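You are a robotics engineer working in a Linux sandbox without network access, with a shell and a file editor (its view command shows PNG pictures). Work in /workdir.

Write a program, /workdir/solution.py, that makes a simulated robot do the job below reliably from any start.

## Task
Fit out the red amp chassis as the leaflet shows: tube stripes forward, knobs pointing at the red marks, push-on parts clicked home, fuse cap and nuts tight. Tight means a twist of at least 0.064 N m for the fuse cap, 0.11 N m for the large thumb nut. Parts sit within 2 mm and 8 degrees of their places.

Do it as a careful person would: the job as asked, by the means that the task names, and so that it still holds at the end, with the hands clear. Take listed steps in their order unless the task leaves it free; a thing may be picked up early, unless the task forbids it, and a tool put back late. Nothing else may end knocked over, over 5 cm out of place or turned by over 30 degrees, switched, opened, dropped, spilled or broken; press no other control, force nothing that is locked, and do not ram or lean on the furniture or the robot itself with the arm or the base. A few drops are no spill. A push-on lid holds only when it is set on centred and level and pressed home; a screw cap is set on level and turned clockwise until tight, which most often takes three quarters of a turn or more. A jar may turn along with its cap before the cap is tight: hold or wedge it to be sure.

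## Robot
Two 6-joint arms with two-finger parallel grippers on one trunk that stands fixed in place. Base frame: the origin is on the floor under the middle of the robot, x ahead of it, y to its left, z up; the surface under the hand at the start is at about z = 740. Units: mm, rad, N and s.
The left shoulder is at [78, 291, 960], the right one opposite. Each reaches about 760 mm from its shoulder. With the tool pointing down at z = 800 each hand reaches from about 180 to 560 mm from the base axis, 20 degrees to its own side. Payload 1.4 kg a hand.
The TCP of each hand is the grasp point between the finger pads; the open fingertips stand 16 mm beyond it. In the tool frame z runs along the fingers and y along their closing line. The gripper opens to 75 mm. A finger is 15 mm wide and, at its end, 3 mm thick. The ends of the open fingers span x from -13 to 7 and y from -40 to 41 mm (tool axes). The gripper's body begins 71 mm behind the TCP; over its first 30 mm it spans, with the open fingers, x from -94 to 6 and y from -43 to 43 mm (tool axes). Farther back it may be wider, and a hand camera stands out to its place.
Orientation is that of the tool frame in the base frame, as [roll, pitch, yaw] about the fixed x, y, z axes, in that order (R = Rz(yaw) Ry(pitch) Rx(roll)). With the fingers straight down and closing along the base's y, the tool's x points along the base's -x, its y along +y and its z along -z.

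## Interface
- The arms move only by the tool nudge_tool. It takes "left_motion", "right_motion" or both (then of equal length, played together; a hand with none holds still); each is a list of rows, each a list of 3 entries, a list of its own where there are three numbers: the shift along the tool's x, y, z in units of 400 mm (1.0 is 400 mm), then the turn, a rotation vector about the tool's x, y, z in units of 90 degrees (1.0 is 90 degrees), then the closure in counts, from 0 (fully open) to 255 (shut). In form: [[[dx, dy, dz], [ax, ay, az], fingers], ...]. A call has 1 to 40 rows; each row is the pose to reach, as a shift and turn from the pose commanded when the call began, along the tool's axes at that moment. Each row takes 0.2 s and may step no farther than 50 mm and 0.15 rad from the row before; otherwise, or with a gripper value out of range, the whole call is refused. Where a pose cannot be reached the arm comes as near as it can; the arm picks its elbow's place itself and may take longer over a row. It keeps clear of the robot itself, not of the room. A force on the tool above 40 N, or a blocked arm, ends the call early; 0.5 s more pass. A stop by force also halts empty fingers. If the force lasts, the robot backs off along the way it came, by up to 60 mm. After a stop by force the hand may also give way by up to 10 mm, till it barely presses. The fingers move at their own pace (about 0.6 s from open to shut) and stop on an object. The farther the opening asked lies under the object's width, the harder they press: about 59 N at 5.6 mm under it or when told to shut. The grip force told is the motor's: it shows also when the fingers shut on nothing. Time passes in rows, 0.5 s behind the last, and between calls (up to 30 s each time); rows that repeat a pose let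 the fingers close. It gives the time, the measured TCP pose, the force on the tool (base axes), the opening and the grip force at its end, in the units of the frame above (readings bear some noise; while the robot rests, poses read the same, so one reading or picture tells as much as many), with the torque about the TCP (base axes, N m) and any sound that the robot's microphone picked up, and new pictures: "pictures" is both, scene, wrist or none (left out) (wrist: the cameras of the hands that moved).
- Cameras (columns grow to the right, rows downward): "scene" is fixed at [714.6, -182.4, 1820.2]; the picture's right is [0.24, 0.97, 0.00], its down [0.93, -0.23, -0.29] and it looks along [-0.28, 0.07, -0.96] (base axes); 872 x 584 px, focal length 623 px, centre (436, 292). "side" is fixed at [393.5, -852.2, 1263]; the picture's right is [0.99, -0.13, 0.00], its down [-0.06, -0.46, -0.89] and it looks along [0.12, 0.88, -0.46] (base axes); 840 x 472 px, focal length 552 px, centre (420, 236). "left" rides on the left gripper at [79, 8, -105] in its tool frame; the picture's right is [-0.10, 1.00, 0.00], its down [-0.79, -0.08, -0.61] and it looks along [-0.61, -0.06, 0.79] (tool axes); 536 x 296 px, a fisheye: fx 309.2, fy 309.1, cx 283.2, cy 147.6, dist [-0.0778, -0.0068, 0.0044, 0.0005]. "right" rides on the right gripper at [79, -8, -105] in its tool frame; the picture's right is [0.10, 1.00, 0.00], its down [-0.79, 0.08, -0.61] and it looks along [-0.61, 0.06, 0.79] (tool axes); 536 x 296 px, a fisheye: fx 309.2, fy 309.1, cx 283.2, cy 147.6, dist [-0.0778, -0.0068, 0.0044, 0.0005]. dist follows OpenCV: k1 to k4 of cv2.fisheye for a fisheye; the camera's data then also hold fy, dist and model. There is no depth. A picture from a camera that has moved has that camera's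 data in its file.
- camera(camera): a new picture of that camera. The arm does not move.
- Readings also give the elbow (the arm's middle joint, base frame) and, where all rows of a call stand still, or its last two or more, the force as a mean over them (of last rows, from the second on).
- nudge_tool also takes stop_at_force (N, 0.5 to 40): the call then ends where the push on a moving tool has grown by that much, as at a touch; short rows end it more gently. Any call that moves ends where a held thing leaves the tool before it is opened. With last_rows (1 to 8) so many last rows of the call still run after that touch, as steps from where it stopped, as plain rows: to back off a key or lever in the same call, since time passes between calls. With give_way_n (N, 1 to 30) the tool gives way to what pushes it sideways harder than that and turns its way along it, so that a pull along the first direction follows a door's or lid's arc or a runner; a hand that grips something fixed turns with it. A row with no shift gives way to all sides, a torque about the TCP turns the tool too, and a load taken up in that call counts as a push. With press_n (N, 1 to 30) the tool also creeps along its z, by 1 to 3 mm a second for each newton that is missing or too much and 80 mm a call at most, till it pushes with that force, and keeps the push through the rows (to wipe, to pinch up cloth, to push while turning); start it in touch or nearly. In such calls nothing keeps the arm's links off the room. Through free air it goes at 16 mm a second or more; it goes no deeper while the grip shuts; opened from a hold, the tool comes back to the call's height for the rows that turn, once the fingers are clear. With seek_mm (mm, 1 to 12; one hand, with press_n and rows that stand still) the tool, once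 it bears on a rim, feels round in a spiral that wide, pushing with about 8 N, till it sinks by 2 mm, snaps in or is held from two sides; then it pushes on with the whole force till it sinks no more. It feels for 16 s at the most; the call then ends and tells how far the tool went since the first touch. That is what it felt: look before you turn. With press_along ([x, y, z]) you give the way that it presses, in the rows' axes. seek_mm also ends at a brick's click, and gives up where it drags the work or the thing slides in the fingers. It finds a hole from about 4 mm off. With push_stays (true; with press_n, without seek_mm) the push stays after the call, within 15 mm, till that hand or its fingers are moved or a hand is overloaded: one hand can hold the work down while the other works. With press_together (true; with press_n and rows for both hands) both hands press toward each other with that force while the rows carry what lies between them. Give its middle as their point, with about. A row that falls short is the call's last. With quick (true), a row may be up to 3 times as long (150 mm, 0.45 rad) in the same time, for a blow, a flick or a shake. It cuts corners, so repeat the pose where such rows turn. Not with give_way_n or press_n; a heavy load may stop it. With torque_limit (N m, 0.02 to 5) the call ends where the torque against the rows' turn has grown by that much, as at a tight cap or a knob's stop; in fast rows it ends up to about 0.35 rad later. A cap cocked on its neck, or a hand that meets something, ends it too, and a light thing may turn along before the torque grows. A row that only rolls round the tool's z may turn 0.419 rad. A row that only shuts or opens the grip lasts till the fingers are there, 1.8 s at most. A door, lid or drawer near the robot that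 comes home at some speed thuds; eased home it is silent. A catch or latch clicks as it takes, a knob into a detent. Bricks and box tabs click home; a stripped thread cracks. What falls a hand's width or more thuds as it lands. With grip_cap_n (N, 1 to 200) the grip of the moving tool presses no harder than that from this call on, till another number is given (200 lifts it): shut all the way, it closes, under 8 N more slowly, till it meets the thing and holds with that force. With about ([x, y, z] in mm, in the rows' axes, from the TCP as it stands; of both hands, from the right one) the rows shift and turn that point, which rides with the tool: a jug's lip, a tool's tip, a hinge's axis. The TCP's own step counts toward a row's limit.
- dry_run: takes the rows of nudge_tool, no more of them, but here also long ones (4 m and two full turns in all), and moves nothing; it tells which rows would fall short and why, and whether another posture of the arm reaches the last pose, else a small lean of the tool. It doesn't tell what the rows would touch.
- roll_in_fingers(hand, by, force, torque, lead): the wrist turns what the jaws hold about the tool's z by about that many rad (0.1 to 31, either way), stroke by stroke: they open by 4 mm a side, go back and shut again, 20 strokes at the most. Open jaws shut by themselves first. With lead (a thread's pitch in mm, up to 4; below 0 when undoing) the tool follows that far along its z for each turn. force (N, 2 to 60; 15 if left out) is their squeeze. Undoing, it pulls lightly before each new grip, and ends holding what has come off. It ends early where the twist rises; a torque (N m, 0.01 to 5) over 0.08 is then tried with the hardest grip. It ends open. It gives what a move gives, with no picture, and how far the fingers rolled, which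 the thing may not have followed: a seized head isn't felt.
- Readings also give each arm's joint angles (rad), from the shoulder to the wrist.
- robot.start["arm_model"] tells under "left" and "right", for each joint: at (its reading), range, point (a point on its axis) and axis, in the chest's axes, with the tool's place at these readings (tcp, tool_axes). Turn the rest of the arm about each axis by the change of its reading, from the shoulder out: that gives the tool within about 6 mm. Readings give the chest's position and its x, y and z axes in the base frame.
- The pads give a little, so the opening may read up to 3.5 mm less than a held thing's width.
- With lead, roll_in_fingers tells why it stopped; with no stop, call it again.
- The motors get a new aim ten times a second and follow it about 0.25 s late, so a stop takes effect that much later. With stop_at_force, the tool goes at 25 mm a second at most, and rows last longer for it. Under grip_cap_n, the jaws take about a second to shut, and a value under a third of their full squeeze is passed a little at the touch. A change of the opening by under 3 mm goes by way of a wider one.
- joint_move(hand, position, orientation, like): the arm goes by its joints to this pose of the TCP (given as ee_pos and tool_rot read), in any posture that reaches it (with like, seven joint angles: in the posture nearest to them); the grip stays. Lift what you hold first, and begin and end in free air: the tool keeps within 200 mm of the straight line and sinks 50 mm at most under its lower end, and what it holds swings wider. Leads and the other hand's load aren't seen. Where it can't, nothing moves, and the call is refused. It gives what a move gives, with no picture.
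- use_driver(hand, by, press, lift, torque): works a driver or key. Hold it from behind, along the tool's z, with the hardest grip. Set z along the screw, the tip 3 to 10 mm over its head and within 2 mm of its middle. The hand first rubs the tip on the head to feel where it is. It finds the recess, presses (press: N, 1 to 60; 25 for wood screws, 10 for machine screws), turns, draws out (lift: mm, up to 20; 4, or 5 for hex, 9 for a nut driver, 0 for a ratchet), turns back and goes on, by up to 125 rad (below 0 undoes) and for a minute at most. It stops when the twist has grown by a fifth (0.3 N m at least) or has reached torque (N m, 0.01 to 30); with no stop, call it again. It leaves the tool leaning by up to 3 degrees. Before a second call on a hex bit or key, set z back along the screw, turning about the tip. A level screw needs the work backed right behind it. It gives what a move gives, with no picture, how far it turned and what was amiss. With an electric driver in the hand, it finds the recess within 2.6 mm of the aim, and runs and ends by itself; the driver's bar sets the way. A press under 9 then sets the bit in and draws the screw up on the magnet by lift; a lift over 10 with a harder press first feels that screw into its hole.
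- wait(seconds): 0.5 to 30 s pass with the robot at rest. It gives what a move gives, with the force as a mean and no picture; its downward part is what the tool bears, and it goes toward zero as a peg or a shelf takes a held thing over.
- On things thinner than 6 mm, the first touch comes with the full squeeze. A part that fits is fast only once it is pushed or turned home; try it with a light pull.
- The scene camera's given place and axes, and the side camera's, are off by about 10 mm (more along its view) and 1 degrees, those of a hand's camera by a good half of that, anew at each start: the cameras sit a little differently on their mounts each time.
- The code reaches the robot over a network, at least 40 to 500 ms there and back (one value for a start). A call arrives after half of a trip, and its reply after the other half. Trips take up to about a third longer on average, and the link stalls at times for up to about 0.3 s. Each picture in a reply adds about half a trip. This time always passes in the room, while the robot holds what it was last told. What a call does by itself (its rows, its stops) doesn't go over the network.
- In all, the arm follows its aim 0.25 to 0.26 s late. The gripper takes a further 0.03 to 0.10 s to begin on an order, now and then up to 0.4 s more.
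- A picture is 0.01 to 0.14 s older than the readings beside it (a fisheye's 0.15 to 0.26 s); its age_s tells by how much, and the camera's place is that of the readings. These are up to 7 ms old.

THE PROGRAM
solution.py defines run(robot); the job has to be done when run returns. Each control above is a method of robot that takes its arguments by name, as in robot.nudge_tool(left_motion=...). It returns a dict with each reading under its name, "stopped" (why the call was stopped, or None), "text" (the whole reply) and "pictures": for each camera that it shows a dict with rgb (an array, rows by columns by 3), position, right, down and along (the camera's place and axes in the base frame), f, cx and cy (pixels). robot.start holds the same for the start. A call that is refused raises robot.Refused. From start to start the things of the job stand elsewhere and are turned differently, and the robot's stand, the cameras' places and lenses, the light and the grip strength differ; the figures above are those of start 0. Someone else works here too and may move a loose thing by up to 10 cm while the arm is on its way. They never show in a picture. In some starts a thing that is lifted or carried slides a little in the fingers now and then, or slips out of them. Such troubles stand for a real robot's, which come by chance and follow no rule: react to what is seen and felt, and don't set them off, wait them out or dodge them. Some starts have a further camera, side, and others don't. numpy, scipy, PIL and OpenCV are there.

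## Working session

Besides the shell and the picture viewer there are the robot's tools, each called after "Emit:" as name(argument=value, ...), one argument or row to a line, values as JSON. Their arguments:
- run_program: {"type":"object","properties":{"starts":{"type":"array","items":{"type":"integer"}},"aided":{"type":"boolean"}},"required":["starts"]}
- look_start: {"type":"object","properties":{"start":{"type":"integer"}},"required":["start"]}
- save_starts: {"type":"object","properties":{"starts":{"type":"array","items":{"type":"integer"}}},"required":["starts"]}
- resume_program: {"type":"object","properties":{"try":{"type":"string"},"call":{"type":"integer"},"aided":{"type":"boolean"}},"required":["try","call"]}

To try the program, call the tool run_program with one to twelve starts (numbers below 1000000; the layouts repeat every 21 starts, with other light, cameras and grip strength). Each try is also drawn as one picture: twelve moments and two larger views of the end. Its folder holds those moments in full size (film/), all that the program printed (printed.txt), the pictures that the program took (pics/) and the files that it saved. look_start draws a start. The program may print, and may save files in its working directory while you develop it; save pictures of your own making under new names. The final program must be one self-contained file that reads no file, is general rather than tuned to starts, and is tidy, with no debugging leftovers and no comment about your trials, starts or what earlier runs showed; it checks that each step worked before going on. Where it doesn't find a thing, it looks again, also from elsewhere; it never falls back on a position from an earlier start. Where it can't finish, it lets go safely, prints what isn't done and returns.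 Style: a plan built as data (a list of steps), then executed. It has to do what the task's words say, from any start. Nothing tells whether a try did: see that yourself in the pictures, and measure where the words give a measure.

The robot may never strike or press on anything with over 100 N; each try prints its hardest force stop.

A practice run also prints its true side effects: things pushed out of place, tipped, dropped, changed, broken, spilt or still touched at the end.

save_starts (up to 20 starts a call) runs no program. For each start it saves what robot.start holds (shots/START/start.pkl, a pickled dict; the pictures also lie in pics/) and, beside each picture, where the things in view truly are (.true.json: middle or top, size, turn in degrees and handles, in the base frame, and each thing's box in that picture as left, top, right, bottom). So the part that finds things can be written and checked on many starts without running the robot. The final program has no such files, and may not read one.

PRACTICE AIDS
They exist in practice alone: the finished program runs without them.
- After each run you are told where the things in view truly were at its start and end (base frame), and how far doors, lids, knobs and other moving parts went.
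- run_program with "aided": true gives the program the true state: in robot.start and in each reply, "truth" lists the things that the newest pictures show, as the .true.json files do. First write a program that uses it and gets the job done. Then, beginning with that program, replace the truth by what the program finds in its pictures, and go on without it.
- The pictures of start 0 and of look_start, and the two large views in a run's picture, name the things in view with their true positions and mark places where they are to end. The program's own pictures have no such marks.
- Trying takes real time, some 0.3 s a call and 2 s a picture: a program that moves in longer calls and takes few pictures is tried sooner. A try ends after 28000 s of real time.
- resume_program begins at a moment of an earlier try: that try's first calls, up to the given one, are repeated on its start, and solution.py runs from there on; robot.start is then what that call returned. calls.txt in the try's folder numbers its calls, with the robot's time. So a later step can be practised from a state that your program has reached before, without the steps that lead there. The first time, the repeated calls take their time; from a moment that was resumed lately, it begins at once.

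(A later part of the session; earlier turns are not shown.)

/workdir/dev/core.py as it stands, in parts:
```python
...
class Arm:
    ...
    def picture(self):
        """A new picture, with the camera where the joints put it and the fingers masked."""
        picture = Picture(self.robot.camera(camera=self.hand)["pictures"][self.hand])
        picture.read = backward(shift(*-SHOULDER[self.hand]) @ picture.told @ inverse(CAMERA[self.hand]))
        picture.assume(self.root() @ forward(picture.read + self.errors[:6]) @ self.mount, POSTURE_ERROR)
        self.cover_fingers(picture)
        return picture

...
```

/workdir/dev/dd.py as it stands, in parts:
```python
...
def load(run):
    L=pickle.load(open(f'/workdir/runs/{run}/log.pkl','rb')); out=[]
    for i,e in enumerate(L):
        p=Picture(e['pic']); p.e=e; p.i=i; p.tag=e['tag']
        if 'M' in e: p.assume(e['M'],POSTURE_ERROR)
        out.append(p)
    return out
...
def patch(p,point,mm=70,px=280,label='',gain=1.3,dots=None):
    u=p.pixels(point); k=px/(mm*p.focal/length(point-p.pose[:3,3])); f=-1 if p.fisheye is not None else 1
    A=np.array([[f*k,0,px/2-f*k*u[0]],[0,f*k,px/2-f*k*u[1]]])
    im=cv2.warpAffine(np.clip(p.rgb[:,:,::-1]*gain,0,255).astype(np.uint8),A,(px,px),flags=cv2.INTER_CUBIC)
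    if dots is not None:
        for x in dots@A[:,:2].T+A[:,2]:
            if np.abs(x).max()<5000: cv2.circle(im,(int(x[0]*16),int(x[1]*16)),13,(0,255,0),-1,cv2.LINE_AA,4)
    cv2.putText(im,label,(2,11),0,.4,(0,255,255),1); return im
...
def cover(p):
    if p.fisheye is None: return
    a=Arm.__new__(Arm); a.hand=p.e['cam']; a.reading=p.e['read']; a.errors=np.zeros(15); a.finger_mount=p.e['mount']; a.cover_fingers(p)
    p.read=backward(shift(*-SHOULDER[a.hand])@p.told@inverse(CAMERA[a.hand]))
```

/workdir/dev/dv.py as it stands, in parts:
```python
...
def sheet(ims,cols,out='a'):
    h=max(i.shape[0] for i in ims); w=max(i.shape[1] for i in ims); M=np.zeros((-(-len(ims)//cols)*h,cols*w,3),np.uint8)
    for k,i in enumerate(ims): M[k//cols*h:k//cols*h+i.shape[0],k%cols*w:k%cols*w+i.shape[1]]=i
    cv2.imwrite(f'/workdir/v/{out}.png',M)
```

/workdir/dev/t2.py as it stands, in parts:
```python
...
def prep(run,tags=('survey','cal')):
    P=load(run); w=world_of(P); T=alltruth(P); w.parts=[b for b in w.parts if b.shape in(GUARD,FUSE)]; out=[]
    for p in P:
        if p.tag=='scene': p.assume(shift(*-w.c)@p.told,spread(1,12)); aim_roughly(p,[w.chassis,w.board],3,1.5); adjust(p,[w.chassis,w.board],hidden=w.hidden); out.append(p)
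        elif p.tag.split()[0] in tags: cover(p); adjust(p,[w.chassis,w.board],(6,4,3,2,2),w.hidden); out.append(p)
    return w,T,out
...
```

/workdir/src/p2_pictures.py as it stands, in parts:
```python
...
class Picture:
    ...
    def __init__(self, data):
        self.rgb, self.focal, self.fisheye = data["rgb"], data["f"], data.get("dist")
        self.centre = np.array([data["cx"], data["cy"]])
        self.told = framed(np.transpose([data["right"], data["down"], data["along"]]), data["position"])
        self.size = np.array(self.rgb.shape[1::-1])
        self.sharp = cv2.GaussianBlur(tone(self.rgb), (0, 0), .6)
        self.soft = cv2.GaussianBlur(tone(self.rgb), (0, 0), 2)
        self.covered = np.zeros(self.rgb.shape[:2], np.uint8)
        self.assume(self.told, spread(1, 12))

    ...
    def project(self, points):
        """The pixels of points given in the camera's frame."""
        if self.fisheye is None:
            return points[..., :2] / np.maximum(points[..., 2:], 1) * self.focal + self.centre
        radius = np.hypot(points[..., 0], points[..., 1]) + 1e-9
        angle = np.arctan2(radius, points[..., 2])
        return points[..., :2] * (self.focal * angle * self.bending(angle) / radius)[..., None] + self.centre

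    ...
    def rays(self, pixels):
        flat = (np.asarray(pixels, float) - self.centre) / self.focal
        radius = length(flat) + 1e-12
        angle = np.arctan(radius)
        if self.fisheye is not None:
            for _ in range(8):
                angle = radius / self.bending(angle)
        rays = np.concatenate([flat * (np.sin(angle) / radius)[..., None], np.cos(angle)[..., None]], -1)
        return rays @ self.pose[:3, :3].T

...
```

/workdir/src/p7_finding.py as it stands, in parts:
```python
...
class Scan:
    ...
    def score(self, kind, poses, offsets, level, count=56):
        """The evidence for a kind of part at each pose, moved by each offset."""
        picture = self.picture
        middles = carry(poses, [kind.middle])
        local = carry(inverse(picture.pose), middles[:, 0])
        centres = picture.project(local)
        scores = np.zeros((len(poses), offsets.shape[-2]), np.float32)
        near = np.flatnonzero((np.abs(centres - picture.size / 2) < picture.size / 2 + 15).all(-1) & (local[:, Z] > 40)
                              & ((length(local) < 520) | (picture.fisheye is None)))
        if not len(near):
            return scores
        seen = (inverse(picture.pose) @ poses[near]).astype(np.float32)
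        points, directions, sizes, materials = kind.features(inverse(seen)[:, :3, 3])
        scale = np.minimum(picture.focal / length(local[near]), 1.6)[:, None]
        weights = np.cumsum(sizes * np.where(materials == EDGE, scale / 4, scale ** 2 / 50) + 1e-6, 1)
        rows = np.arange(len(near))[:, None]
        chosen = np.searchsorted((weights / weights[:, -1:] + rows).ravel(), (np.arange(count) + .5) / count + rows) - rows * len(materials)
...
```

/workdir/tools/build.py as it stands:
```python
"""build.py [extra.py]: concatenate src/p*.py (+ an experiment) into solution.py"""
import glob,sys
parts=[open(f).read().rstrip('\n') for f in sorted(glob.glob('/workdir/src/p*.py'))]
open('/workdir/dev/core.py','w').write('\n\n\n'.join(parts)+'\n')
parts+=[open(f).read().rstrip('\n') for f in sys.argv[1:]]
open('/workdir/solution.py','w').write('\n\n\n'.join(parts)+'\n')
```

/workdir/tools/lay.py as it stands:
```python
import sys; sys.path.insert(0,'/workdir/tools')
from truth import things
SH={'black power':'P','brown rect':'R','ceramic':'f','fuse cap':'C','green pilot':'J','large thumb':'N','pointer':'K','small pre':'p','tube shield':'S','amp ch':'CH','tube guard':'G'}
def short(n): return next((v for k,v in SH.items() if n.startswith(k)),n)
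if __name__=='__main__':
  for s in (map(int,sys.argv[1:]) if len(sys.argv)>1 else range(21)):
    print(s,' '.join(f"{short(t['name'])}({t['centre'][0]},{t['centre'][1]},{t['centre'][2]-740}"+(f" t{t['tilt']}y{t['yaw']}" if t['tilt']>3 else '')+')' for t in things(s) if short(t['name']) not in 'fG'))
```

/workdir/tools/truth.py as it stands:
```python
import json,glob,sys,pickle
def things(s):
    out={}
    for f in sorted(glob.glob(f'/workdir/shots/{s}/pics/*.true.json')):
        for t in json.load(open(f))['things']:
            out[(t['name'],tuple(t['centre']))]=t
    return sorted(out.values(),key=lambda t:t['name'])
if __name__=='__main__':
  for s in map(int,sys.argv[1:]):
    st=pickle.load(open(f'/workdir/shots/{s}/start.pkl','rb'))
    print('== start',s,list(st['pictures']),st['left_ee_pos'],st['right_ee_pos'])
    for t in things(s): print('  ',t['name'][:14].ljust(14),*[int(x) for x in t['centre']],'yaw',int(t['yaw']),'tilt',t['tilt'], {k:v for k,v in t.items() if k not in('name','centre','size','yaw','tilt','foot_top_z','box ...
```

```bash
cd /workdir; cat dev/xa.py dev/x10.py; python3 tools/lay.py
```

```text
# ---- aided experiment helpers
import os, pickle, time
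np.set_printoptions(suppress=True, precision=1, linewidth=200)
NAMES={'small pre':PREAMP,'black power':POWER,'brown rect':RECTIFIER,'tube shield':SHIELD,'pointer':KNOB,'ceramic':FUSE,'green pilot':JEWEL,'fuse cap':CAP,'large thumb':NUT,'tube guard':GUARD}
def kind_of(name): return next((v for k,v in NAMES.items() if name.startswith(k)),None)
def startno(): return int(re.search(r'start(\d+)',os.getcwd()).group(1))
class Logged:
    """robot wrapper that keeps every picture with the readings and the truth"""
    def __init__(s,robot): s.r=robot; s.start=robot.start; s.Refused=robot.Refused; s.log=[]; s.last=robot.start; s.tag=''; s.truth=robot.start.get('truth'); s.calls=[]
    def __getattr__(s,name):
        def call(**k):
            r=getattr(s.r,name)(**k)
            if name=='camera':
                s.truth=r.get('truth'); s.log.append(dict(cam=k['camera'],tag=s.tag,pic=r['pictures'][k['camera']],read={a:b for a,b in s.last.items() if a not in('pictures','text','truth')},truth=s.truth))
            elif name!='dry_run': s.last=r
            return r
        return call
def look_from(arm,target,dist,yaw,pitch):
    M=pointing((0,0,0),yaw*DEG,pitch*DEG); C=M@arm.mount
    return shift(*(np.array(target)-C[:3,3]-C[:3,Z]*dist+C[:3,Y]*dist*.15))@M
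class Lab:
    def __init__(s,robot):
        s.robot=Logged(robot); s.world=w=World(); s.planner=Planner(w); T=robot.start['truth']
        s.c=np.r_[[t for t in T if t['name']=='tube guard'][0]['centre'][:2],0]+(167,0,0)
        w.base=w.trunk.pose=shift(*-s.c); w.chassis.pose=shift(*(np.r_[T[0]['centre'][:2],0]-s.c)); w.chassis.cov=spread((1e-3,1e-3,.3),(.5,.5,1e-2))
        for t in T:
            if kind_of(t['name']): w.parts.append(Part(kind_of(t['name']),s.tpose(t),spread(1,1)))
        w.others.append(Body(Fixture(None,[box(230,400,-300,300,740,1050)]),np.eye(4),None))
        s.arms={h:Arm(s.robot,h,w) for h in SIDE}
    def tpose(s,t):
        k=kind_of(t['name']); return shift(*(np.array(t['centre'])-s.c))@turn(Z,(t['yaw']+90)*DEG)@turn(Y,t['tilt']*DEG*(t['tilt']>4))@shift(z=-k.height/2)
    def true(s,part):
        c=[t for t in s.robot.truth if kind_of(t['name']) is part.shape]
        return min(c,key=lambda t:length(s.tpose(t)[:3,3]-part.pose[:3,3])) if c else None
    def save(s): pickle.dump(s.robot.log,open('log.pkl','wb'))
    def go(s,arm,pose):
        arm.local=np.eye(4); arm.bias=np.zeros(6); q=arm.solve(pose) if pose.shape==(4,4) else pose
        if arm.leeway(q)<0: raise Trouble('unreachable')
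        arm.follow(s.planner.route(arm,q))
    def park(s,arm): s.go(arm,np.array([arm.side*1.3,-.1,1.8,1.3,0,0]))
    def snap(s,arm,tag,rough=False,anchor=False):
        s.robot.tag=tag; p=arm.picture(); w=s.world
        if arm.part: arm.part.pose=p.pose@inverse(arm.mount)@arm.held
        if rough: p.assume(p.pose,spread(3.5,15)); aim_roughly(p,[w.chassis,w.board],9,6)
        n=adjust(p,[w.chassis,w.board],(8,6,4,3,2,2) if rough else (5,4,3,2,2),w.hidden); good=sum(g for _,g in n)
        if good>(100 if rough else 40):
            arm.learn(p)
            if anchor: arm.anchor(p)
        s.robot.log[-1].update(M=p.pose,mount=arm.mount,n=n,c=s.c,held=arm.held,kind=arm.part and arm.part.shape.name,opening=arm.opening)
        return p,good
    def calib(s,arm):
        k=arm.side; arm.open_to(75)
        for i,(t,d,y,pi) in enumerate([((-50,90),320,0,10),((-50,60),290,-70,15),((-50,60),270,-30,30),((-40,200),300,40,10)]):
            try: s.go(arm,look_from(arm,(t[0],t[1]*k,807),d,y*k,pi))
            except Trouble as e: print('cal',e); continue
            if i==0: s.robot.tag='mount'; arm.find_mount()
            s.snap(arm,'cal',len(arm.sightings)<3)
    def begin(s,*hands):
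        for a in s.arms.values(): a.synchronise()
        for a in s.arms.values(): s.park(a)
        for h in hands:
            s.calib(s.arms[h])
            if h!=hands[-1]: s.park(s.arms[h])
    def info(s,arm,tag):
        r=arm.reading; P=(arm.pose()@arm.held) if arm.part else arm.pose()
        print(tag,'t%d'%r['time_s'],P[:3,3],'F',np.array(r[arm.hand+'_ft_force']),'o',arm.opening,*arm.sounds); arm.sounds.clear(); return P
    def show(s,arm,part,tag,anchor=True):
        p,good=s.snap(arm,tag,anchor=anchor); t=s.true(part)
        print(' ',len(s.robot.log)-1,tag,'fit%d'%good,'est',(arm.pose()@arm.held)[:3,3] if arm.part else '','true',t and (s.tpose(t)[:3,3],int(wrapped((t['yaw']+90)*DEG)/DEG),t['tilt']),*arm.sounds); arm.sounds.clear(); return t
    def pick(s,arm,part,move):
        M=part.pose@move.grasp; arm.open_to(move.width+FINGER_ROOM+2); pre=s.planner.standoff(arm,M,arm.opening)
        s.go(arm,pre); s.snap(arm,'pre '+part.shape.name,anchor=True); arm.slide(M); arm.settle(M,.7); G=arm.pose(); arm.shut(part.shape.squeeze)
        held=inverse(G)@part.pose; held[1,3]=0 if part.shape is not GUARD else (inverse(move.grasp))[1,3]; arm.part,arm.held=part,held
        print('picked',part.shape.name,'pitch%d'%(np.arccos(-M[2,2])/DEG),'o',arm.opening,'f',arm.reading[arm.hand+'_finger_force'],'off',(inverse(M)@G)[:3,3]); arm.slide(shift(z=30)@M)
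    def release(s,arm,width):
        part=arm.part; part.pose=arm.pose()@arm.held; M=arm.pose(); arm.part=arm.held=None
        arm.open_to(width+FINGER_ROOM); arm.slide(s.planner.standoff(arm,M,arm.opening))
    def bring(s,arm,part,goal,lift):
        for _ in range(4):
            m=s.planner.plan(arm,part,goal,lift); print('plan %.1f'%m.cost,m.final)
            if m.cost>=NEVER: raise Trouble('no plan')
            s.pick(arm,part,m); M=m.target@inverse(arm.held)
            if m.final: s.go(arm,shift(z=lift)@M); s.width=m.width; return m.target
            s.go(arm,shift(z=25)@M); arm.settle(shift(z=6)@M); arm.slide(shift(z=-3)@M,speed=3); s.release(arm,m.width)
            t=s.show(arm,part,'put'); part.pose=s.tpose(t)
    def nearest(s,kind,arm): return min((p for p in s.world.parts if p.shape is kind and not p.fitted and p.pose[2,2]>.99),key=lambda p:length(p.pose[:2,3]-arm.root()[:2,3]))
def spiral(radius,n=30,turns=3.75):
    t=np.linspace(0,1,n); return shift(radius*t*np.cos(t*turns*2*np.pi),radius*t*np.sin(t*turns*2*np.pi),0)
def seat(L,arm,part,goal,top,lift=None):
    lift=lift or top+14; goal=L.bring(arm,part,goal,lift); H=goal@inverse(arm.held); up=lambda z: shift(z=z)@H
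    arm.settle(up(lift)); L.snap(arm,'hover',anchor=True); arm.settle(up(top+3)); arm.slide(up(top-4),speed=3)
    arm.send(arm.solve(np.concatenate([spiral(5),[np.eye(4)]])@up(top-4))); arm.slide(up(min(-2,top-4)),speed=3); return goal
def done(L,arm,part):
    L.release(arm,L.width); part.fitted=True; t=L.show(arm,part,'released')
    if t: part.pose=L.tpose(t)
def span(L,arm,part,goal):
    A=np.arange(-12,13)*15*DEG; c=L.planner.pose_costs(arm,goal@turn(Z,A)@inverse(arm.held),L.width,[part],5)<5.5
    lo=hi=12
    while lo>0 and c[lo-1]: lo-=1
    while hi<24 and c[hi+1]: hi+=1
    return A[lo],A[hi]
def tstate(L,arm,part,tag):
    L.robot.tag=tag; arm.picture(); t=L.true(part); r=arm.reading
    lag=untwist(inverse(arm.pose())@arm.pose_at(arm.aim))[2]/DEG
    print(tag,'z%.1f'%(arm.pose()@arm.held)[2,3],'true',t and (t['centre'][2],int(t['yaw']),t['tilt']),'lag%.1f'%lag,'T%.2f'%r[arm.hand+'_wrist_torque'][2],'f%.0f'%r[arm.hand+'_finger_force'],*arm.sounds); arm.sounds.clear()
def strokes(L,arm,part,goal,grips):
    lo,hi=span(L,arm,part,goal); print('span',int(lo/DEG),int(hi/DEG)); lo=max(lo,min(hi-120*DEG,-15*DEG)); hi=min(hi,lo+120*DEG); now=0
    for g in grips:
        z=(arm.pose()@arm.held)[2,3]-goal[2,3]; P=lambda a,dz: arm.solve(goal@shift(z=z+dz)@turn(Z,a)@inverse(arm.held))
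        if now: 
            arm.open_to(L.width+8); arm.send(P(np.linspace(now,hi,int((hi-now)/.13)+2),0)); arm.send(P(hi,0)+SHAKE_DECAY[:,None]*SHAKE*.7); now=hi
            z=(arm.pose()@arm.held)[2,3]-goal[2,3]
        arm.shut(g); A=np.linspace(now,lo,int((now-lo)/.12)+2); Q=P(A,-.5); arm.send(Q,np.array([arm.pressing(q,goal[:3,3],3) for q in Q])); now=lo; tstate(L,arm,part,' g%d'%g)
def rolled(L,arm,part,goal,torques):
    lo,hi=span(L,arm,part,goal); print('span',int(lo/DEG),int(hi/DEG)); mid=(lo+hi)/2; M=arm.pose()
    Q=arm.solve(goal@shift(z=(M@arm.held)[2,3]-goal[2,3])@turn(Z,np.linspace(0,-20*DEG,4))@inverse(arm.held)); arm.send(Q,arm.pressing(Q[-1],goal[:3,3],3)); tstate(L,arm,part,' pre')
    for T in torques:
        r=L.robot.roll_in_fingers(hand=arm.hand,by=6,force=15,torque=T,lead=1); arm.reading=r
        print([l for l in r['text'].split('\n') if not re.match('left|right|chest|time',l)]); tstate(L,arm,part,' roll %g'%T)
    arm.synchronise()
def tour(L):
    w=L.world
    for a in L.arms.values(): a.synchronise()
    for a in L.arms.values(): L.park(a)
    L.robot.tag='scene'; L.robot.camera(camera='scene'); L.robot.log[-1].update(c=L.c)
    rng=np.random.default_rng(startno())
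    for h,arm in L.arms.items():
        L.calib(arm); k=arm.side
        for t,d,y,pi in [((-130,200),260,0,-10),((-130,350),260,30,-10),((40,240),260,-20,18),((40,390),260,10,18)]:
            try: L.go(arm,look_from(arm,(t[0],t[1]*k,760),d,y*k,pi)); L.snap(arm,'survey')
            except Trouble as e: print('survey',t,e)
        for part in [p for p in w.parts if p.pose[1,3]*k>0]:
            c=carry(part.pose,[(0,0,part.shape.height/2)])[0]; n=0
            for _ in range(60):
                M=look_from(arm,c,rng.uniform(150,200),rng.uniform(-110,110),rng.uniform(-15,35))
                if arm.leeway(arm.solve(M))<.05 or w.solids().clearance(M[None],hand_balls(75,75))[0]<20: continue
                try: L.go(arm,M)
                except Trouble as e: continue
                L.snap(arm,'look '+part.shape.name); n+=1
                if n==2: break
        L.park(arm)
def run(robot):
    L=Lab(robot); n=startno()//21; at=lambda x,y,z: L.world.chassis.pose@shift(x,y,z)
    arm=L.arms['left' if n==8 else 'right']
    try:
        if n in(1,10,11): return tour(L)
        L.begin(arm.hand)
        if n in(2,3):
            part=L.nearest(FUSE,arm); seat(L,arm,part,at(-68,-136,805),19); done(L,arm,part)
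            part=L.nearest(CAP,arm); goal=seat(L,arm,part,at(-68,-136,819),18); tstate(L,arm,part,'on')
            strokes(L,arm,part,goal,[10]*9+[15,20,30,45,60]) if n==2 else rolled(L,arm,part,goal,[.075,.075,.1,.15,.3])
            done(L,arm,part)
        if n in(4,5):
            part=L.nearest(GUARD,arm); seat(L,arm,part,at(-10,-52.5,914.5),9.5); done(L,arm,part)
            part=L.nearest(NUT,arm); goal=seat(L,arm,part,at(-10,-153,927),6); tstate(L,arm,part,'on')
            strokes(L,arm,part,goal,[10]*12+[15,20,30,45,60]) if n==4 else rolled(L,arm,part,goal,[.075,.075,.13,.2,.4])
            done(L,arm,part)
        if n==6:
            part=L.nearest(JEWEL,arm); goal=seat(L,arm,part,at(-68,-76,810),6); tstate(L,arm,part,'on'); M=goal@inverse(arm.held); done(L,arm,part)
            arm.shut(20); M=shift(z=827.5+16-M[2,3])@M; arm.slide(shift(z=15)@M); arm.settle(shift(z=4)@M); arm.slide(shift(z=-1)@M,speed=2)
            for F in (2,4,8,12,16,22):
                arm.send([arm.aim]*2,arm.pressing(arm.aim,goal[:3,3],F)); L.info(arm,' F%d'%F)
            arm.slide(shift(z=30)@M); arm.open_to(40); L.show(arm,part,'after')
        if n==7:
            part=min((p for p in L.world.parts if p.shape is RECTIFIER),key=id); goal=seat(L,arm,part,at(-10,-103,806.5),15.5); L.show(arm,part,'in',False)
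            for F in (4,8,12):
                arm.send([arm.aim]*2,arm.pressing(arm.aim,goal[:3,3],F)); L.info(arm,' F%d'%F)
            arm.send([arm.solve(arm.pose())]*2); done(L,arm,part)
        if n==8:
            part=L.nearest(PREAMP,arm); goal=seat(L,arm,part,at(-10,138,810.5)@turn(Z,35*DEG),9); tstate(L,arm,part,'on')
            for a in (0,-8,-14,-18,-22,-26,-30,-35,-45,-55):
                q=arm.solve(goal@turn(Z,a*DEG)@inverse(arm.held)); arm.send([q]*3,arm.pressing(q,goal[:3,3],5)); tstate(L,arm,part,' a%d'%a)
            q=arm.solve(goal@turn(Z,-35*DEG)@inverse(arm.held))
            for F in (0,-3,-6,-10):
                arm.send([q]*3,arm.pressing(q,goal[:3,3],F)); tstate(L,arm,part,' F%d'%F)
            arm.send([q]*3,arm.pressing(q,goal[:3,3],5)); tstate(L,arm,part,' again'); done(L,arm,part)
    except Trouble as e: print('TROUBLE',e)
    finally: L.save()
0 CH(510.0,-5.0,101.0) P(640.0,-160.0,15.0 t92y5.0) P(642.0,-270.0,43.0) R(496.0,-358.0,26.0 t78y144.0) C(407.0,-220.0,20.0) J(328.0,-357.0,18.0) N(290.0,-221.0,5.0) K(301.0,226.0,19.0) K(372.0,313.0,19.0) K(466.0,348.0,19.0) p(540.0,230.0,40.0) p(557.0,378.0,28.0) S(373.0,413.0,33.0) S(321.0,141.0,42.0)
1 CH(410.0,-105.0,101.0) P(511.0,-342.0,52.0) P(507.0,-423.0,52.0) R(341.0,-447.0,27.0 t87y68.0) C(290.0,-323.0,20.0) J(402.0,-492.0,9.0) N(237.0,-328.0,14.0) K(283.0,124.0,19.0) K(216.0,146.0,19.0) K(239.0,274.0,10.0) p(479.0,157.0,20.0 t90y-162.0) p(413.0,267.0,28.0) S(309.0,289.0,14.0 t90y-1.0) S(224.0,79.0,42.0)
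2 CH(510.0,-55.0,101.0) P(488.0,-321.0,24.0 t92y-91.0) P(604.0,-355.0,52.0) R(431.0,-403.0,26.0 t78y-180.0) C(410.0,-290.0,20.0) J(607.0,-272.0,18.0) N(331.0,-218.0,14.0) K(377.0,179.0,19.0) K(287.0,190.0,13.0 t29y173.0) K(418.0,267.0,19.0) p(504.0,217.0,37.0) p(546.0,281.0,37.0) S(338.0,101.0,42.0) S(408.0,323.0,33.0)
3 CH(408.0,27.0,101.0) P(535.0,-219.0,43.0) P(446.0,-391.0,19.0 t101y-56.0) R(411.0,-389.0,21.0 t100y0.0) C(349.0,-204.0,20.0) J(570.0,-329.0,8.0 t49y54.0) N(247.0,-150.0,14.0) K(251.0,171.0,19.0) K(314.0,254.0,19.0) K(246.0,290.0,19.0) p(435.0,254.0,26.0 t69y-172.0) p(421.0,342.0,37.0) S(518.0,228.0,42.0) S(338.0,329.0,42.0)
4 CH(410.0,45.0,101.0) P(460.0,-190.0,54.0) P(460.0,-265.0,54.0) R(396.0,-310.0,26.0 t82y125.0) C(331.0,-246.0,20.0) J(548.0,-157.0,9.0 t180y-13.0) N(210.0,-101.0,14.0) K(217.0,275.0,19.0) K(320.0,335.0,19.0) K(236.0,352.0,19.0) p(446.0,308.0,37.0) p(456.0,389.0,37.0) S(447.0,448.0,33.0) S(317.0,446.0,33.0)
5 CH(410.0,45.0,101.0) P(580.0,-181.0,15.0 t93y90.0) P(388.0,-224.0,24.0 t92y-130.0) R(350.0,-345.0,18.0 t87y117.0) C(312.0,-152.0,20.0) J(281.0,-111.0,18.0) N(238.0,-104.0,14.0) K(263.0,251.0,19.0) K(282.0,300.0,19.0) K(305.0,497.0,10.0) p(401.0,267.0,37.0) p(417.0,327.0,37.0) S(493.0,358.0,42.0) S(587.0,358.0,33.0)
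6 CH(460.0,-55.0,101.0) P(544.0,-282.0,52.0) P(562.0,-338.0,52.0) R(415.0,-404.0,27.0 t87y-102.0) C(391.0,-263.0,20.0) J(287.0,-350.0,18.0) N(265.0,-244.0,14.0) K(350.0,168.0,19.0) K(295.0,208.0,19.0) K(317.0,350.0,10.0) p(485.0,218.0,37.0) p(485.0,347.0,28.0) S(540.0,213.0,42.0) S(431.0,349.0,33.0)
7 CH(510.0,95.0,101.0) P(597.0,-164.0,52.0) P(642.0,-241.0,43.0) R(456.0,-324.0,18.0 t87y49.0) C(450.0,-129.0,20.0) J(411.0,-297.0,9.0) N(356.0,-88.0,14.0) K(278.0,300.0,10.0) K(362.0,324.0,19.0) K(276.0,369.0,11.0 t90y-100.0) p(516.0,333.0,37.0) p(536.0,452.0,37.0) S(654.0,292.0,14.0 t90y-119.0) S(433.0,495.0,33.0)
8 CH(560.0,-5.0,101.0) P(610.0,-240.0,54.0) P(661.0,-344.0,52.0) R(565.0,-366.0,26.0 t78y160.0) C(425.0,-276.0,20.0) J(686.0,-171.0,9.0) N(360.0,-169.0,14.0) K(366.0,215.0,19.0) K(509.0,262.0,19.0) K(420.0,373.0,11.0 t90y156.0) p(621.0,235.0,37.0) p(587.0,341.0,37.0) S(560.0,227.0,42.0) S(468.0,331.0,42.0)
9 CH(560.0,-5.0,101.0) P(693.0,-285.0,43.0) P(709.0,-324.0,16.0 t92y-109.0) R(511.0,-345.0,27.0 t87y57.0) C(437.0,-291.0,20.0) J(716.0,-298.0,8.0 t90y-25.0) N(417.0,-217.0,14.0) K(389.0,194.0,19.0) K(365.0,248.0,19.0) K(395.0,318.0,19.0) p(588.0,265.0,37.0) p(570.0,332.0,37.0) S(736.0,160.0,33.0) S(484.0,197.0,42.0)
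10 CH(510.0,-5.0,101.0) P(631.0,-276.0,43.0) P(644.0,-337.0,43.0) R(588.0,-438.0,18.0 t87y121.0) C(428.0,-201.0,20.0) J(524.0,-377.0,9.0 t137y88.0) N(388.0,-185.0,14.0) K(354.0,180.0,19.0) K(424.0,207.0,19.0) K(351.0,274.0,19.0) p(582.0,195.0,19.0 t90y47.0) p(524.0,260.0,37.0) S(402.0,314.0,42.0) S(586.0,329.0,42.0)
11 CH(560.0,45.0,101.0) P(549.0,-155.0,24.0 t92y-104.0) P(681.0,-239.0,43.0) R(462.0,-228.0,27.0 t87y47.0) C(412.0,-140.0,20.0) J(455.0,-149.0,18.0) N(372.0,-146.0,14.0) K(354.0,285.0,19.0) K(482.0,332.0,19.0) K(337.0,355.0,10.0) p(540.0,322.0,19.0 t90y113.0) p(586.0,421.0,28.0) S(388.0,362.0,42.0) S(631.0,319.0,42.0)
12 CH(510.0,45.0,101.0) P(650.0,-164.0,19.0 t101y107.0) P(504.0,-393.0,15.0 t93y88.0) R(441.0,-280.0,27.0 t86y175.0) C(397.0,-153.0,20.0) J(507.0,-420.0,8.0 t90y-32.0) N(334.0,-135.0,14.0) K(353.0,219.0,19.0) K(412.0,289.0,19.0) K(464.0,391.0,19.0) p(540.0,280.0,40.0) p(540.0,393.0,37.0) S(622.0,439.0,14.0 t90y-15.0) S(354.0,437.0,33.0)
13 CH(460.0,95.0,101.0) P(643.0,-162.0,15.0 t92y-167.0) P(498.0,-292.0,20.0 t101y174.0) R(372.0,-366.0,18.0 t87y-130.0) C(342.0,-115.0,20.0) J(260.0,-189.0,18.0) N(294.0,-126.0,14.0) K(217.0,276.0,9.0 t110y138.0) K(322.0,332.0,19.0) K(272.0,366.0,19.0) p(490.0,330.0,40.0) p(508.0,415.0,37.0) S(556.0,363.0,42.0) S(610.0,179.0,33.0)
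14 CH(560.0,95.0,101.0) P(701.0,-129.0,15.0 t92y-83.0) P(610.0,-215.0,54.0) R(421.0,-194.0,27.0 t87y22.0) C(471.0,-100.0,20.0) J(665.0,-206.0,18.0) N(384.0,-48.0,14.0) K(384.0,280.0,19.0) K(473.0,362.0,19.0) K(490.0,449.0,19.0) p(619.0,324.0,37.0) p(601.0,493.0,28.0) S(436.0,267.0,42.0) S(408.0,487.0,33.0)
15 CH(510.0,-5.0,101.0) P(599.0,-251.0,52.0) P(560.0,-315.0,54.0) R(460.0,-241.0,27.0 t87y19.0) C(419.0,-219.0,20.0) J(429.0,-385.0,9.0) N(280.0,-215.0,5.0) N(350.0,-265.0,14.0) K(382.0,173.0,19.0) K(282.0,212.0,10.0) K(312.0,303.0,19.0) p(517.0,221.0,37.0) p(512.0,314.0,37.0) S(462.0,397.0,33.0) S(341.0,393.0,14.0 t90y-23.0)
16 CH(510.0,45.0,101.0) P(652.0,-151.0,43.0) P(653.0,-242.0,43.0) R(519.0,-333.0,21.0 t102y20.0) C(453.0,-153.0,20.0) J(303.0,-273.0,18.0) N(366.0,-142.0,14.0) K(316.0,252.0,19.0) K(324.0,348.0,19.0) K(285.0,409.0,10.0) p(525.0,383.0,37.0) p(568.0,431.0,28.0) S(465.0,389.0,42.0) S(658.0,349.0,14.0 t90y-82.0)
17 CH(460.0,95.0,101.0) P(598.0,-195.0,43.0) P(472.0,-296.0,15.0 t92y131.0) R(439.0,-282.0,52.0) C(382.0,-159.0,20.0) J(401.0,-105.0,18.0) N(356.0,-104.0,14.0) K(407.0,293.0,19.0) K(216.0,325.0,9.0 t110y34.0) K(264.0,394.0,19.0) p(499.0,304.0,37.0) p(504.0,416.0,37.0) S(276.0,243.0,42.0) S(414.0,452.0,42.0)
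18 CH(510.0,-105.0,101.0) P(560.0,-340.0,54.0) P(572.0,-448.0,52.0) R(509.0,-464.0,27.0 t86y-98.0) C(444.0,-352.0,20.0) J(338.0,-400.0,18.0) N(323.0,-248.0,14.0) K(372.0,111.0,19.0) K(422.0,164.0,19.0) K(322.0,299.0,10.0) p(559.0,162.0,37.0) p(512.0,247.0,37.0) S(364.0,48.0,42.0) S(504.0,185.0,42.0)
19 CH(560.0,-5.0,101.0) P(652.0,-209.0,52.0) P(610.0,-315.0,54.0) R(513.0,-341.0,28.0 t86y-124.0) C(486.0,-245.0,20.0) J(439.0,-179.0,18.0) N(330.0,-189.0,5.0) K(383.0,194.0,19.0) K(472.0,218.0,19.0) K(356.0,290.0,19.0) p(563.0,275.0,37.0) p(609.0,352.0,37.0) S(713.0,256.0,14.0 t90y2.0) S(333.0,6.0,33.0)
20 CH(460.0,45.0,101.0) P(555.0,-162.0,52.0) P(510.0,-265.0,54.0) R(407.0,-290.0,27.0 t87y50.0) C(337.0,-232.0,20.0) J(605.0,-127.0,9.0) N(234.0,-145.0,5.0) K(377.0,275.0,19.0) K(332.0,300.0,19.0) K(265.0,342.0,19.0) p(516.0,293.0,37.0) p(528.0,332.0,37.0) S(388.0,361.0,42.0) S(468.0,449.0,33.0)
```

```bash
cd /workdir; ls start0/pics shots/0 shots/0/pics; python3 tools/truth.py 0; python3 tools/truth.py 3 | head -30
```

```text
shots/0:
pics
start.pkl

shots/0/pics:
000_left.json
000_left.png
000_left.true.json
000_right.json
000_right.png
000_right.true.json
000_scene.json
000_scene.png
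000_scene.true.json
000_side.json
000_side.png
000_side.true.json

start0/pics:
000_left.json
000_left.png
000_right.json
000_right.png
000_scene.json
000_scene.png
000_side.json
000_side.png
== start 0 ['scene', 'right', 'left', 'side'] [290.5, 163.9, 999.0] [306.1, -131.3, 998.7]
   amp chassis    510 -5 841 yaw -90 tilt 0 
   black power tu 640 -160 755 yaw 5 tilt 92 
   black power tu 642 -270 783 yaw -94 tilt 0 
   brown rectifie 496 -358 766 yaw 144 tilt 78 
   ceramic fuse   485 -240 765 yaw -90 tilt 0 
   fuse cap       407 -220 760 yaw 52 tilt 0 
   green pilot je 328 -357 758 yaw 44 tilt 0 
   large thumb nu 290 -221 745 yaw 106 tilt 0 
   pointer knob   301 226 759 yaw -169 tilt 0 
   pointer knob   372 313 759 yaw 98 tilt 0 
   pointer knob   466 348 759 yaw -97 tilt 0 
   small preamp t 540 230 780 yaw -90 tilt 0 
   small preamp t 557 378 768 yaw 174 tilt 0 
   tube guard     343 -5 766 yaw -90 tilt 0 
   tube shield    373 413 773 yaw -136 tilt 0 
   tube shield    321 141 782 yaw -153 tilt 0 
== start 3 ['scene', 'right', 'left', 'side'] [288.4, 167.1, 999.7] [286.5, -428.0, 998.7]
   amp chassis    408 27 841 yaw -91 tilt 0 
   black power tu 535 -219 783 yaw 130 tilt 0 
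   black power tu 446 -391 759 yaw -56 tilt 101 
   brown rectifie 411 -389 761 yaw 0 tilt 100 
   ceramic fuse   385 -240 765 yaw -90 tilt 0 
   fuse cap       349 -204 760 yaw -106 tilt 0 
   green pilot je 570 -329 748 yaw 54 tilt 49 
   large thumb nu 247 -150 754 yaw 128 tilt 0 
   pointer knob   251 171 759 yaw -89 tilt 0 
   pointer knob   314 254 759 yaw -153 tilt 0 
   pointer knob   246 290 759 yaw 108 tilt 0 
   small preamp t 435 254 766 yaw -172 tilt 69 
   small preamp t 421 342 777 yaw 77 tilt 0 
   tube guard     243 -5 766 yaw -90 tilt 0 
   tube shield    518 228 782 yaw -88 tilt 0 
   tube shield    338 329 782 yaw -106 tilt 0 
```

View /workdir/start0/pics/000_scene.png

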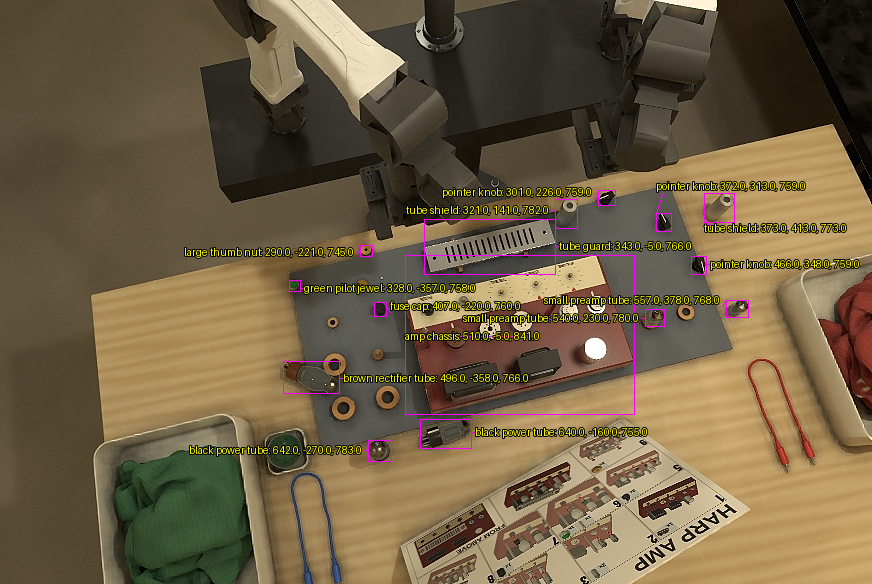

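```bash
cd /workdir; python3 - <<'E'
import re
s=open('src/p2_pictures.py').read()
s=s.replace('''        self.rgb, self.focal, self.fisheye = data["rgb"], data["f"], data.get("dist")
''','''        self.rgb, self.focal, self.fisheye = data["rgb"], data["f"], list(data.get("dist", []))
''').replace("if self.fisheye is None:","if not self.fisheye:").replace("if self.fisheye is not None:","if self.fisheye:")
open('src/p2_pictures.py','w').write(s)
s=open('src/p7_finding.py').read()
s=s.replace("(picture.fisheye is None)","(not picture.fisheye)")
open('src/p7_finding.py','w').write(s)
E
sed -i 's/p.fisheye is not None/p.fisheye/; s/p.fisheye is None/not p.fisheye/' dev/dd.py dev/dv.py dev/o*.py dev/an1*.py; python3 tools/build.py; cd dev; python3 -c "
import pickle
d=pickle.load(open('/workdir/shots/0/start.pkl','rb'))
for k,v in d['pictures'].items(): print(k,{a:(b if a!='rgb' else b.shape) for a,b in v.items()})
print(d.keys())
"; rm -f ../v/b.png; python3 t2.py 30 241 213
```

```text
scene {'position': array([ 714.6, -182.4, 1820.2]), 'right': array([0.2449, 0.9696, 0.    ]), 'down': array([ 0.9285, -0.2345, -0.288 ]), 'along': array([-0.2793,  0.0705, -0.9576]), 'f': 623.2, 'cx': 436.0, 'cy': 292.0, 'age_s': 0.045, 'rgb': (584, 872, 3)}
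right {'position': array([ 227.2, -139.9, 1103.5]), 'right': array([-0.1017,  0.9948,  0.0049]), 'down': array([0.787 , 0.0774, 0.6122]), 'along': array([ 0.6085,  0.0661, -0.7908]), 'f': 309.2, 'cx': 283.2, 'cy': 147.6, 'fy': 309.1, 'dist': array([-0.0778, -0.0068,  0.0044,  0.0005]), 'model': 'fisheye', 'age_s': 0.224, 'rgb': (296, 536, 3)}
left {'position': array([ 211. ,  172.5, 1104.1]), 'right': array([ 0.098 ,  0.9952, -0.0062]), 'down': array([ 0.7862, -0.0736,  0.6135]), 'along': array([ 0.6101, -0.065 , -0.7896]), 'f': 309.2, 'cx': 283.2, 'cy': 147.6, 'fy': 309.1, 'dist': array([-0.0778, -0.0068,  0.0044,  0.0005]), 'model': 'fisheye', 'age_s': 0.195, 'rgb': (296, 536, 3)}
side {'position': array([ 393.5, -852.2, 1263. ]), 'right': array([ 0.9911, -0.1335,  0.    ]), 'down': array([-0.0616, -0.4576, -0.887 ]), 'along': array([ 0.1184,  0.8791, -0.4618]), 'f': 552.5, 'cx': 420.0, 'cy': 236.0, 'age_s': 0.041, 'rgb': (472, 840, 3)}
dict_keys(['stopped', 'text', 'time_s', 'left_ee_pos', 'left_tool_rot', 'left_ft_force', 'left_wrist_torque', 'left_opening', 'left_finger_force', 'left_joint angles', 'left_elbow', 'right_ee_pos', 'right_tool_rot', 'right_ft_force', 'right_wrist_torque', 'right_opening', 'right_finger_force', 'right_joint angles', 'right_elbow', 'chest position', 'chest axes', 'pictures', 'arm_model'])
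98 tiles
30 2.7 29.0  thum:67/2.0 powe:56/1.5 rect:52/2.0 fuse:47/0.9 thum:41/1.5 shie:38/1.0 knob:26/1.4 powe:26/2.5 knob:20/0.2 prea:16/2.0 prea:16/1.2 knob:8/1.2 shie:5[BAD at[ 176. -385.  754.] d[   0. -550.  -19.] t90/0] jewe:8[BAD at[  2. 333. 758.] d[-154.  626.   10.] t156/90]
132 tiles
241 2.9 47.8  thum:72/1.3 thum:69[BAD at[-124. -258.  754.] d[ -2. -78.   0.] t0/0] fuse:66/1.3 powe:50/1.9 powe:47/0.9 knob:40/0.5 shie:37/0.7 knob:21/0.9 knob:18/1.5 shie:14[BAD at[-92. -13. 762.] d[  16. -332.  -20.] t91/0] prea:10/2.1 prea:6/1.9 jewe:17/0.9 rect:5[BAD at[  68. -455.  767.] d[-10. -22.   9.] t74/87]
125 tiles
213 2.4 42.9  rect:122/1.1 powe:93/1.6 fuse:92/0.8 thum:75[BAD at[-128. -267.  754.] d[  35. -122.    0.] t0/0] shie:63/0.9 knob:46/1.0 thum:31[BAD at[-162. -143.  756.] d[2. 2. 2.] t18/0] shie:28/1.1 prea:22/1.9 knob:20/0.4 jewe:18/0.5 knob:13/0.4 powe:11[BAD at[  41. -392.  761.] d[ 5. -6.  2.] t99/101] prea:11[BAD at[-96.  -6. 760.] d[-121. -265.   -6.] t89/69]
```

View /workdir/v/b.png

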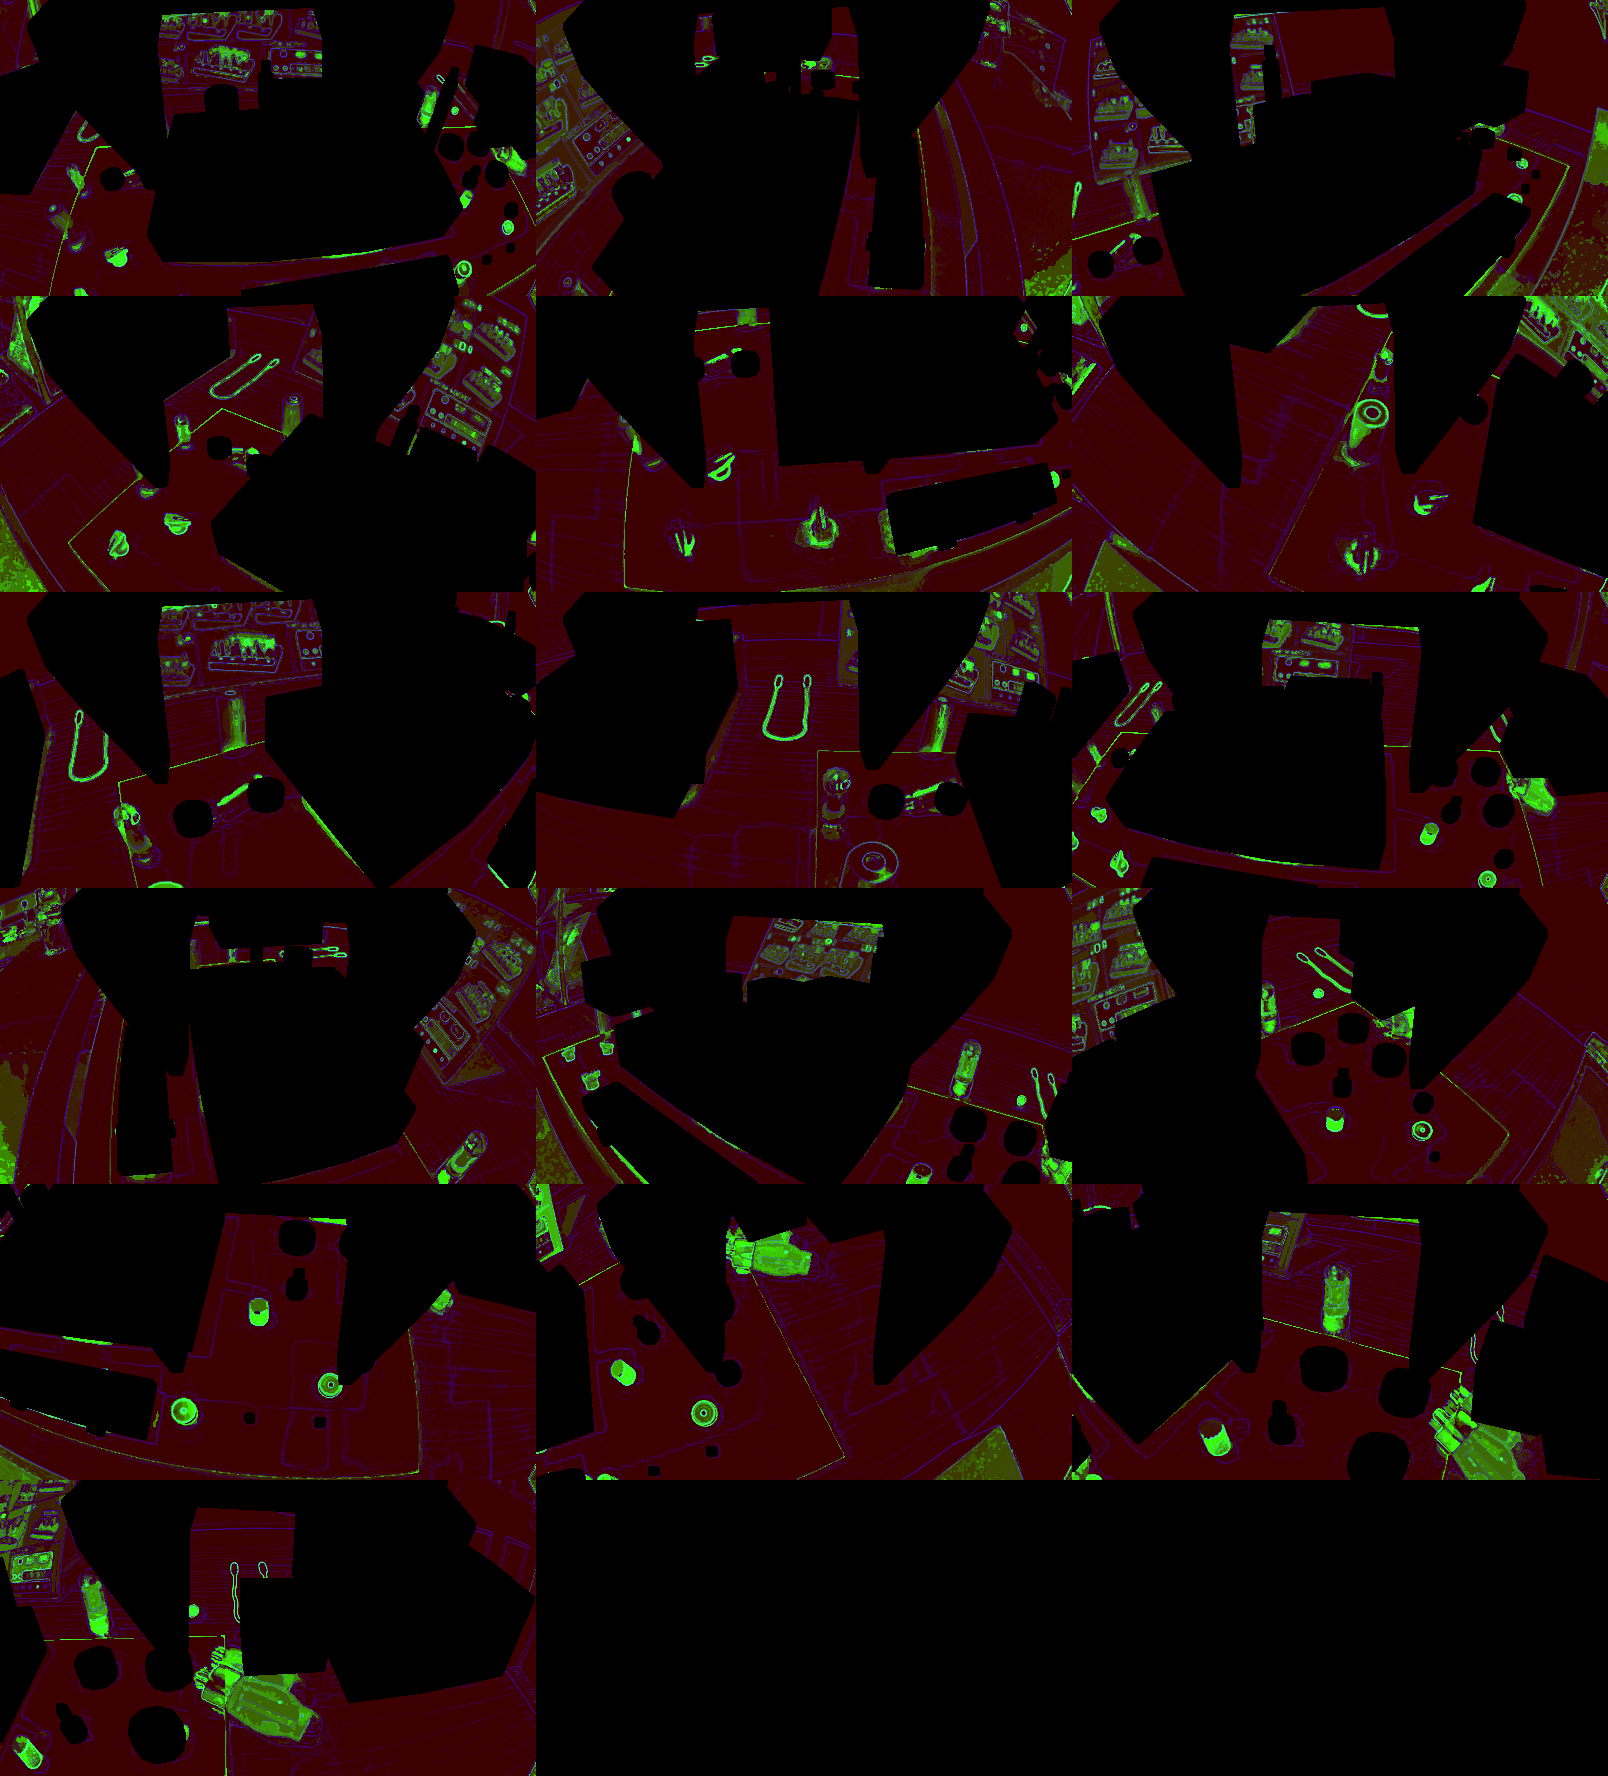

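```bash
cd /workdir/dev; cat > t3.py <<'E'
from t2 import *
w,T,P=prep('010_start'+sys.argv[1])
sheet([np.clip(p.rgb[::-1,::-1,::-1]*1.2,0,255).astype(np.uint8) for p in P[1:]],3,'a')
E
rm -f ../v/a.png; python3 t3.py 213
```

```text
(no output)
```

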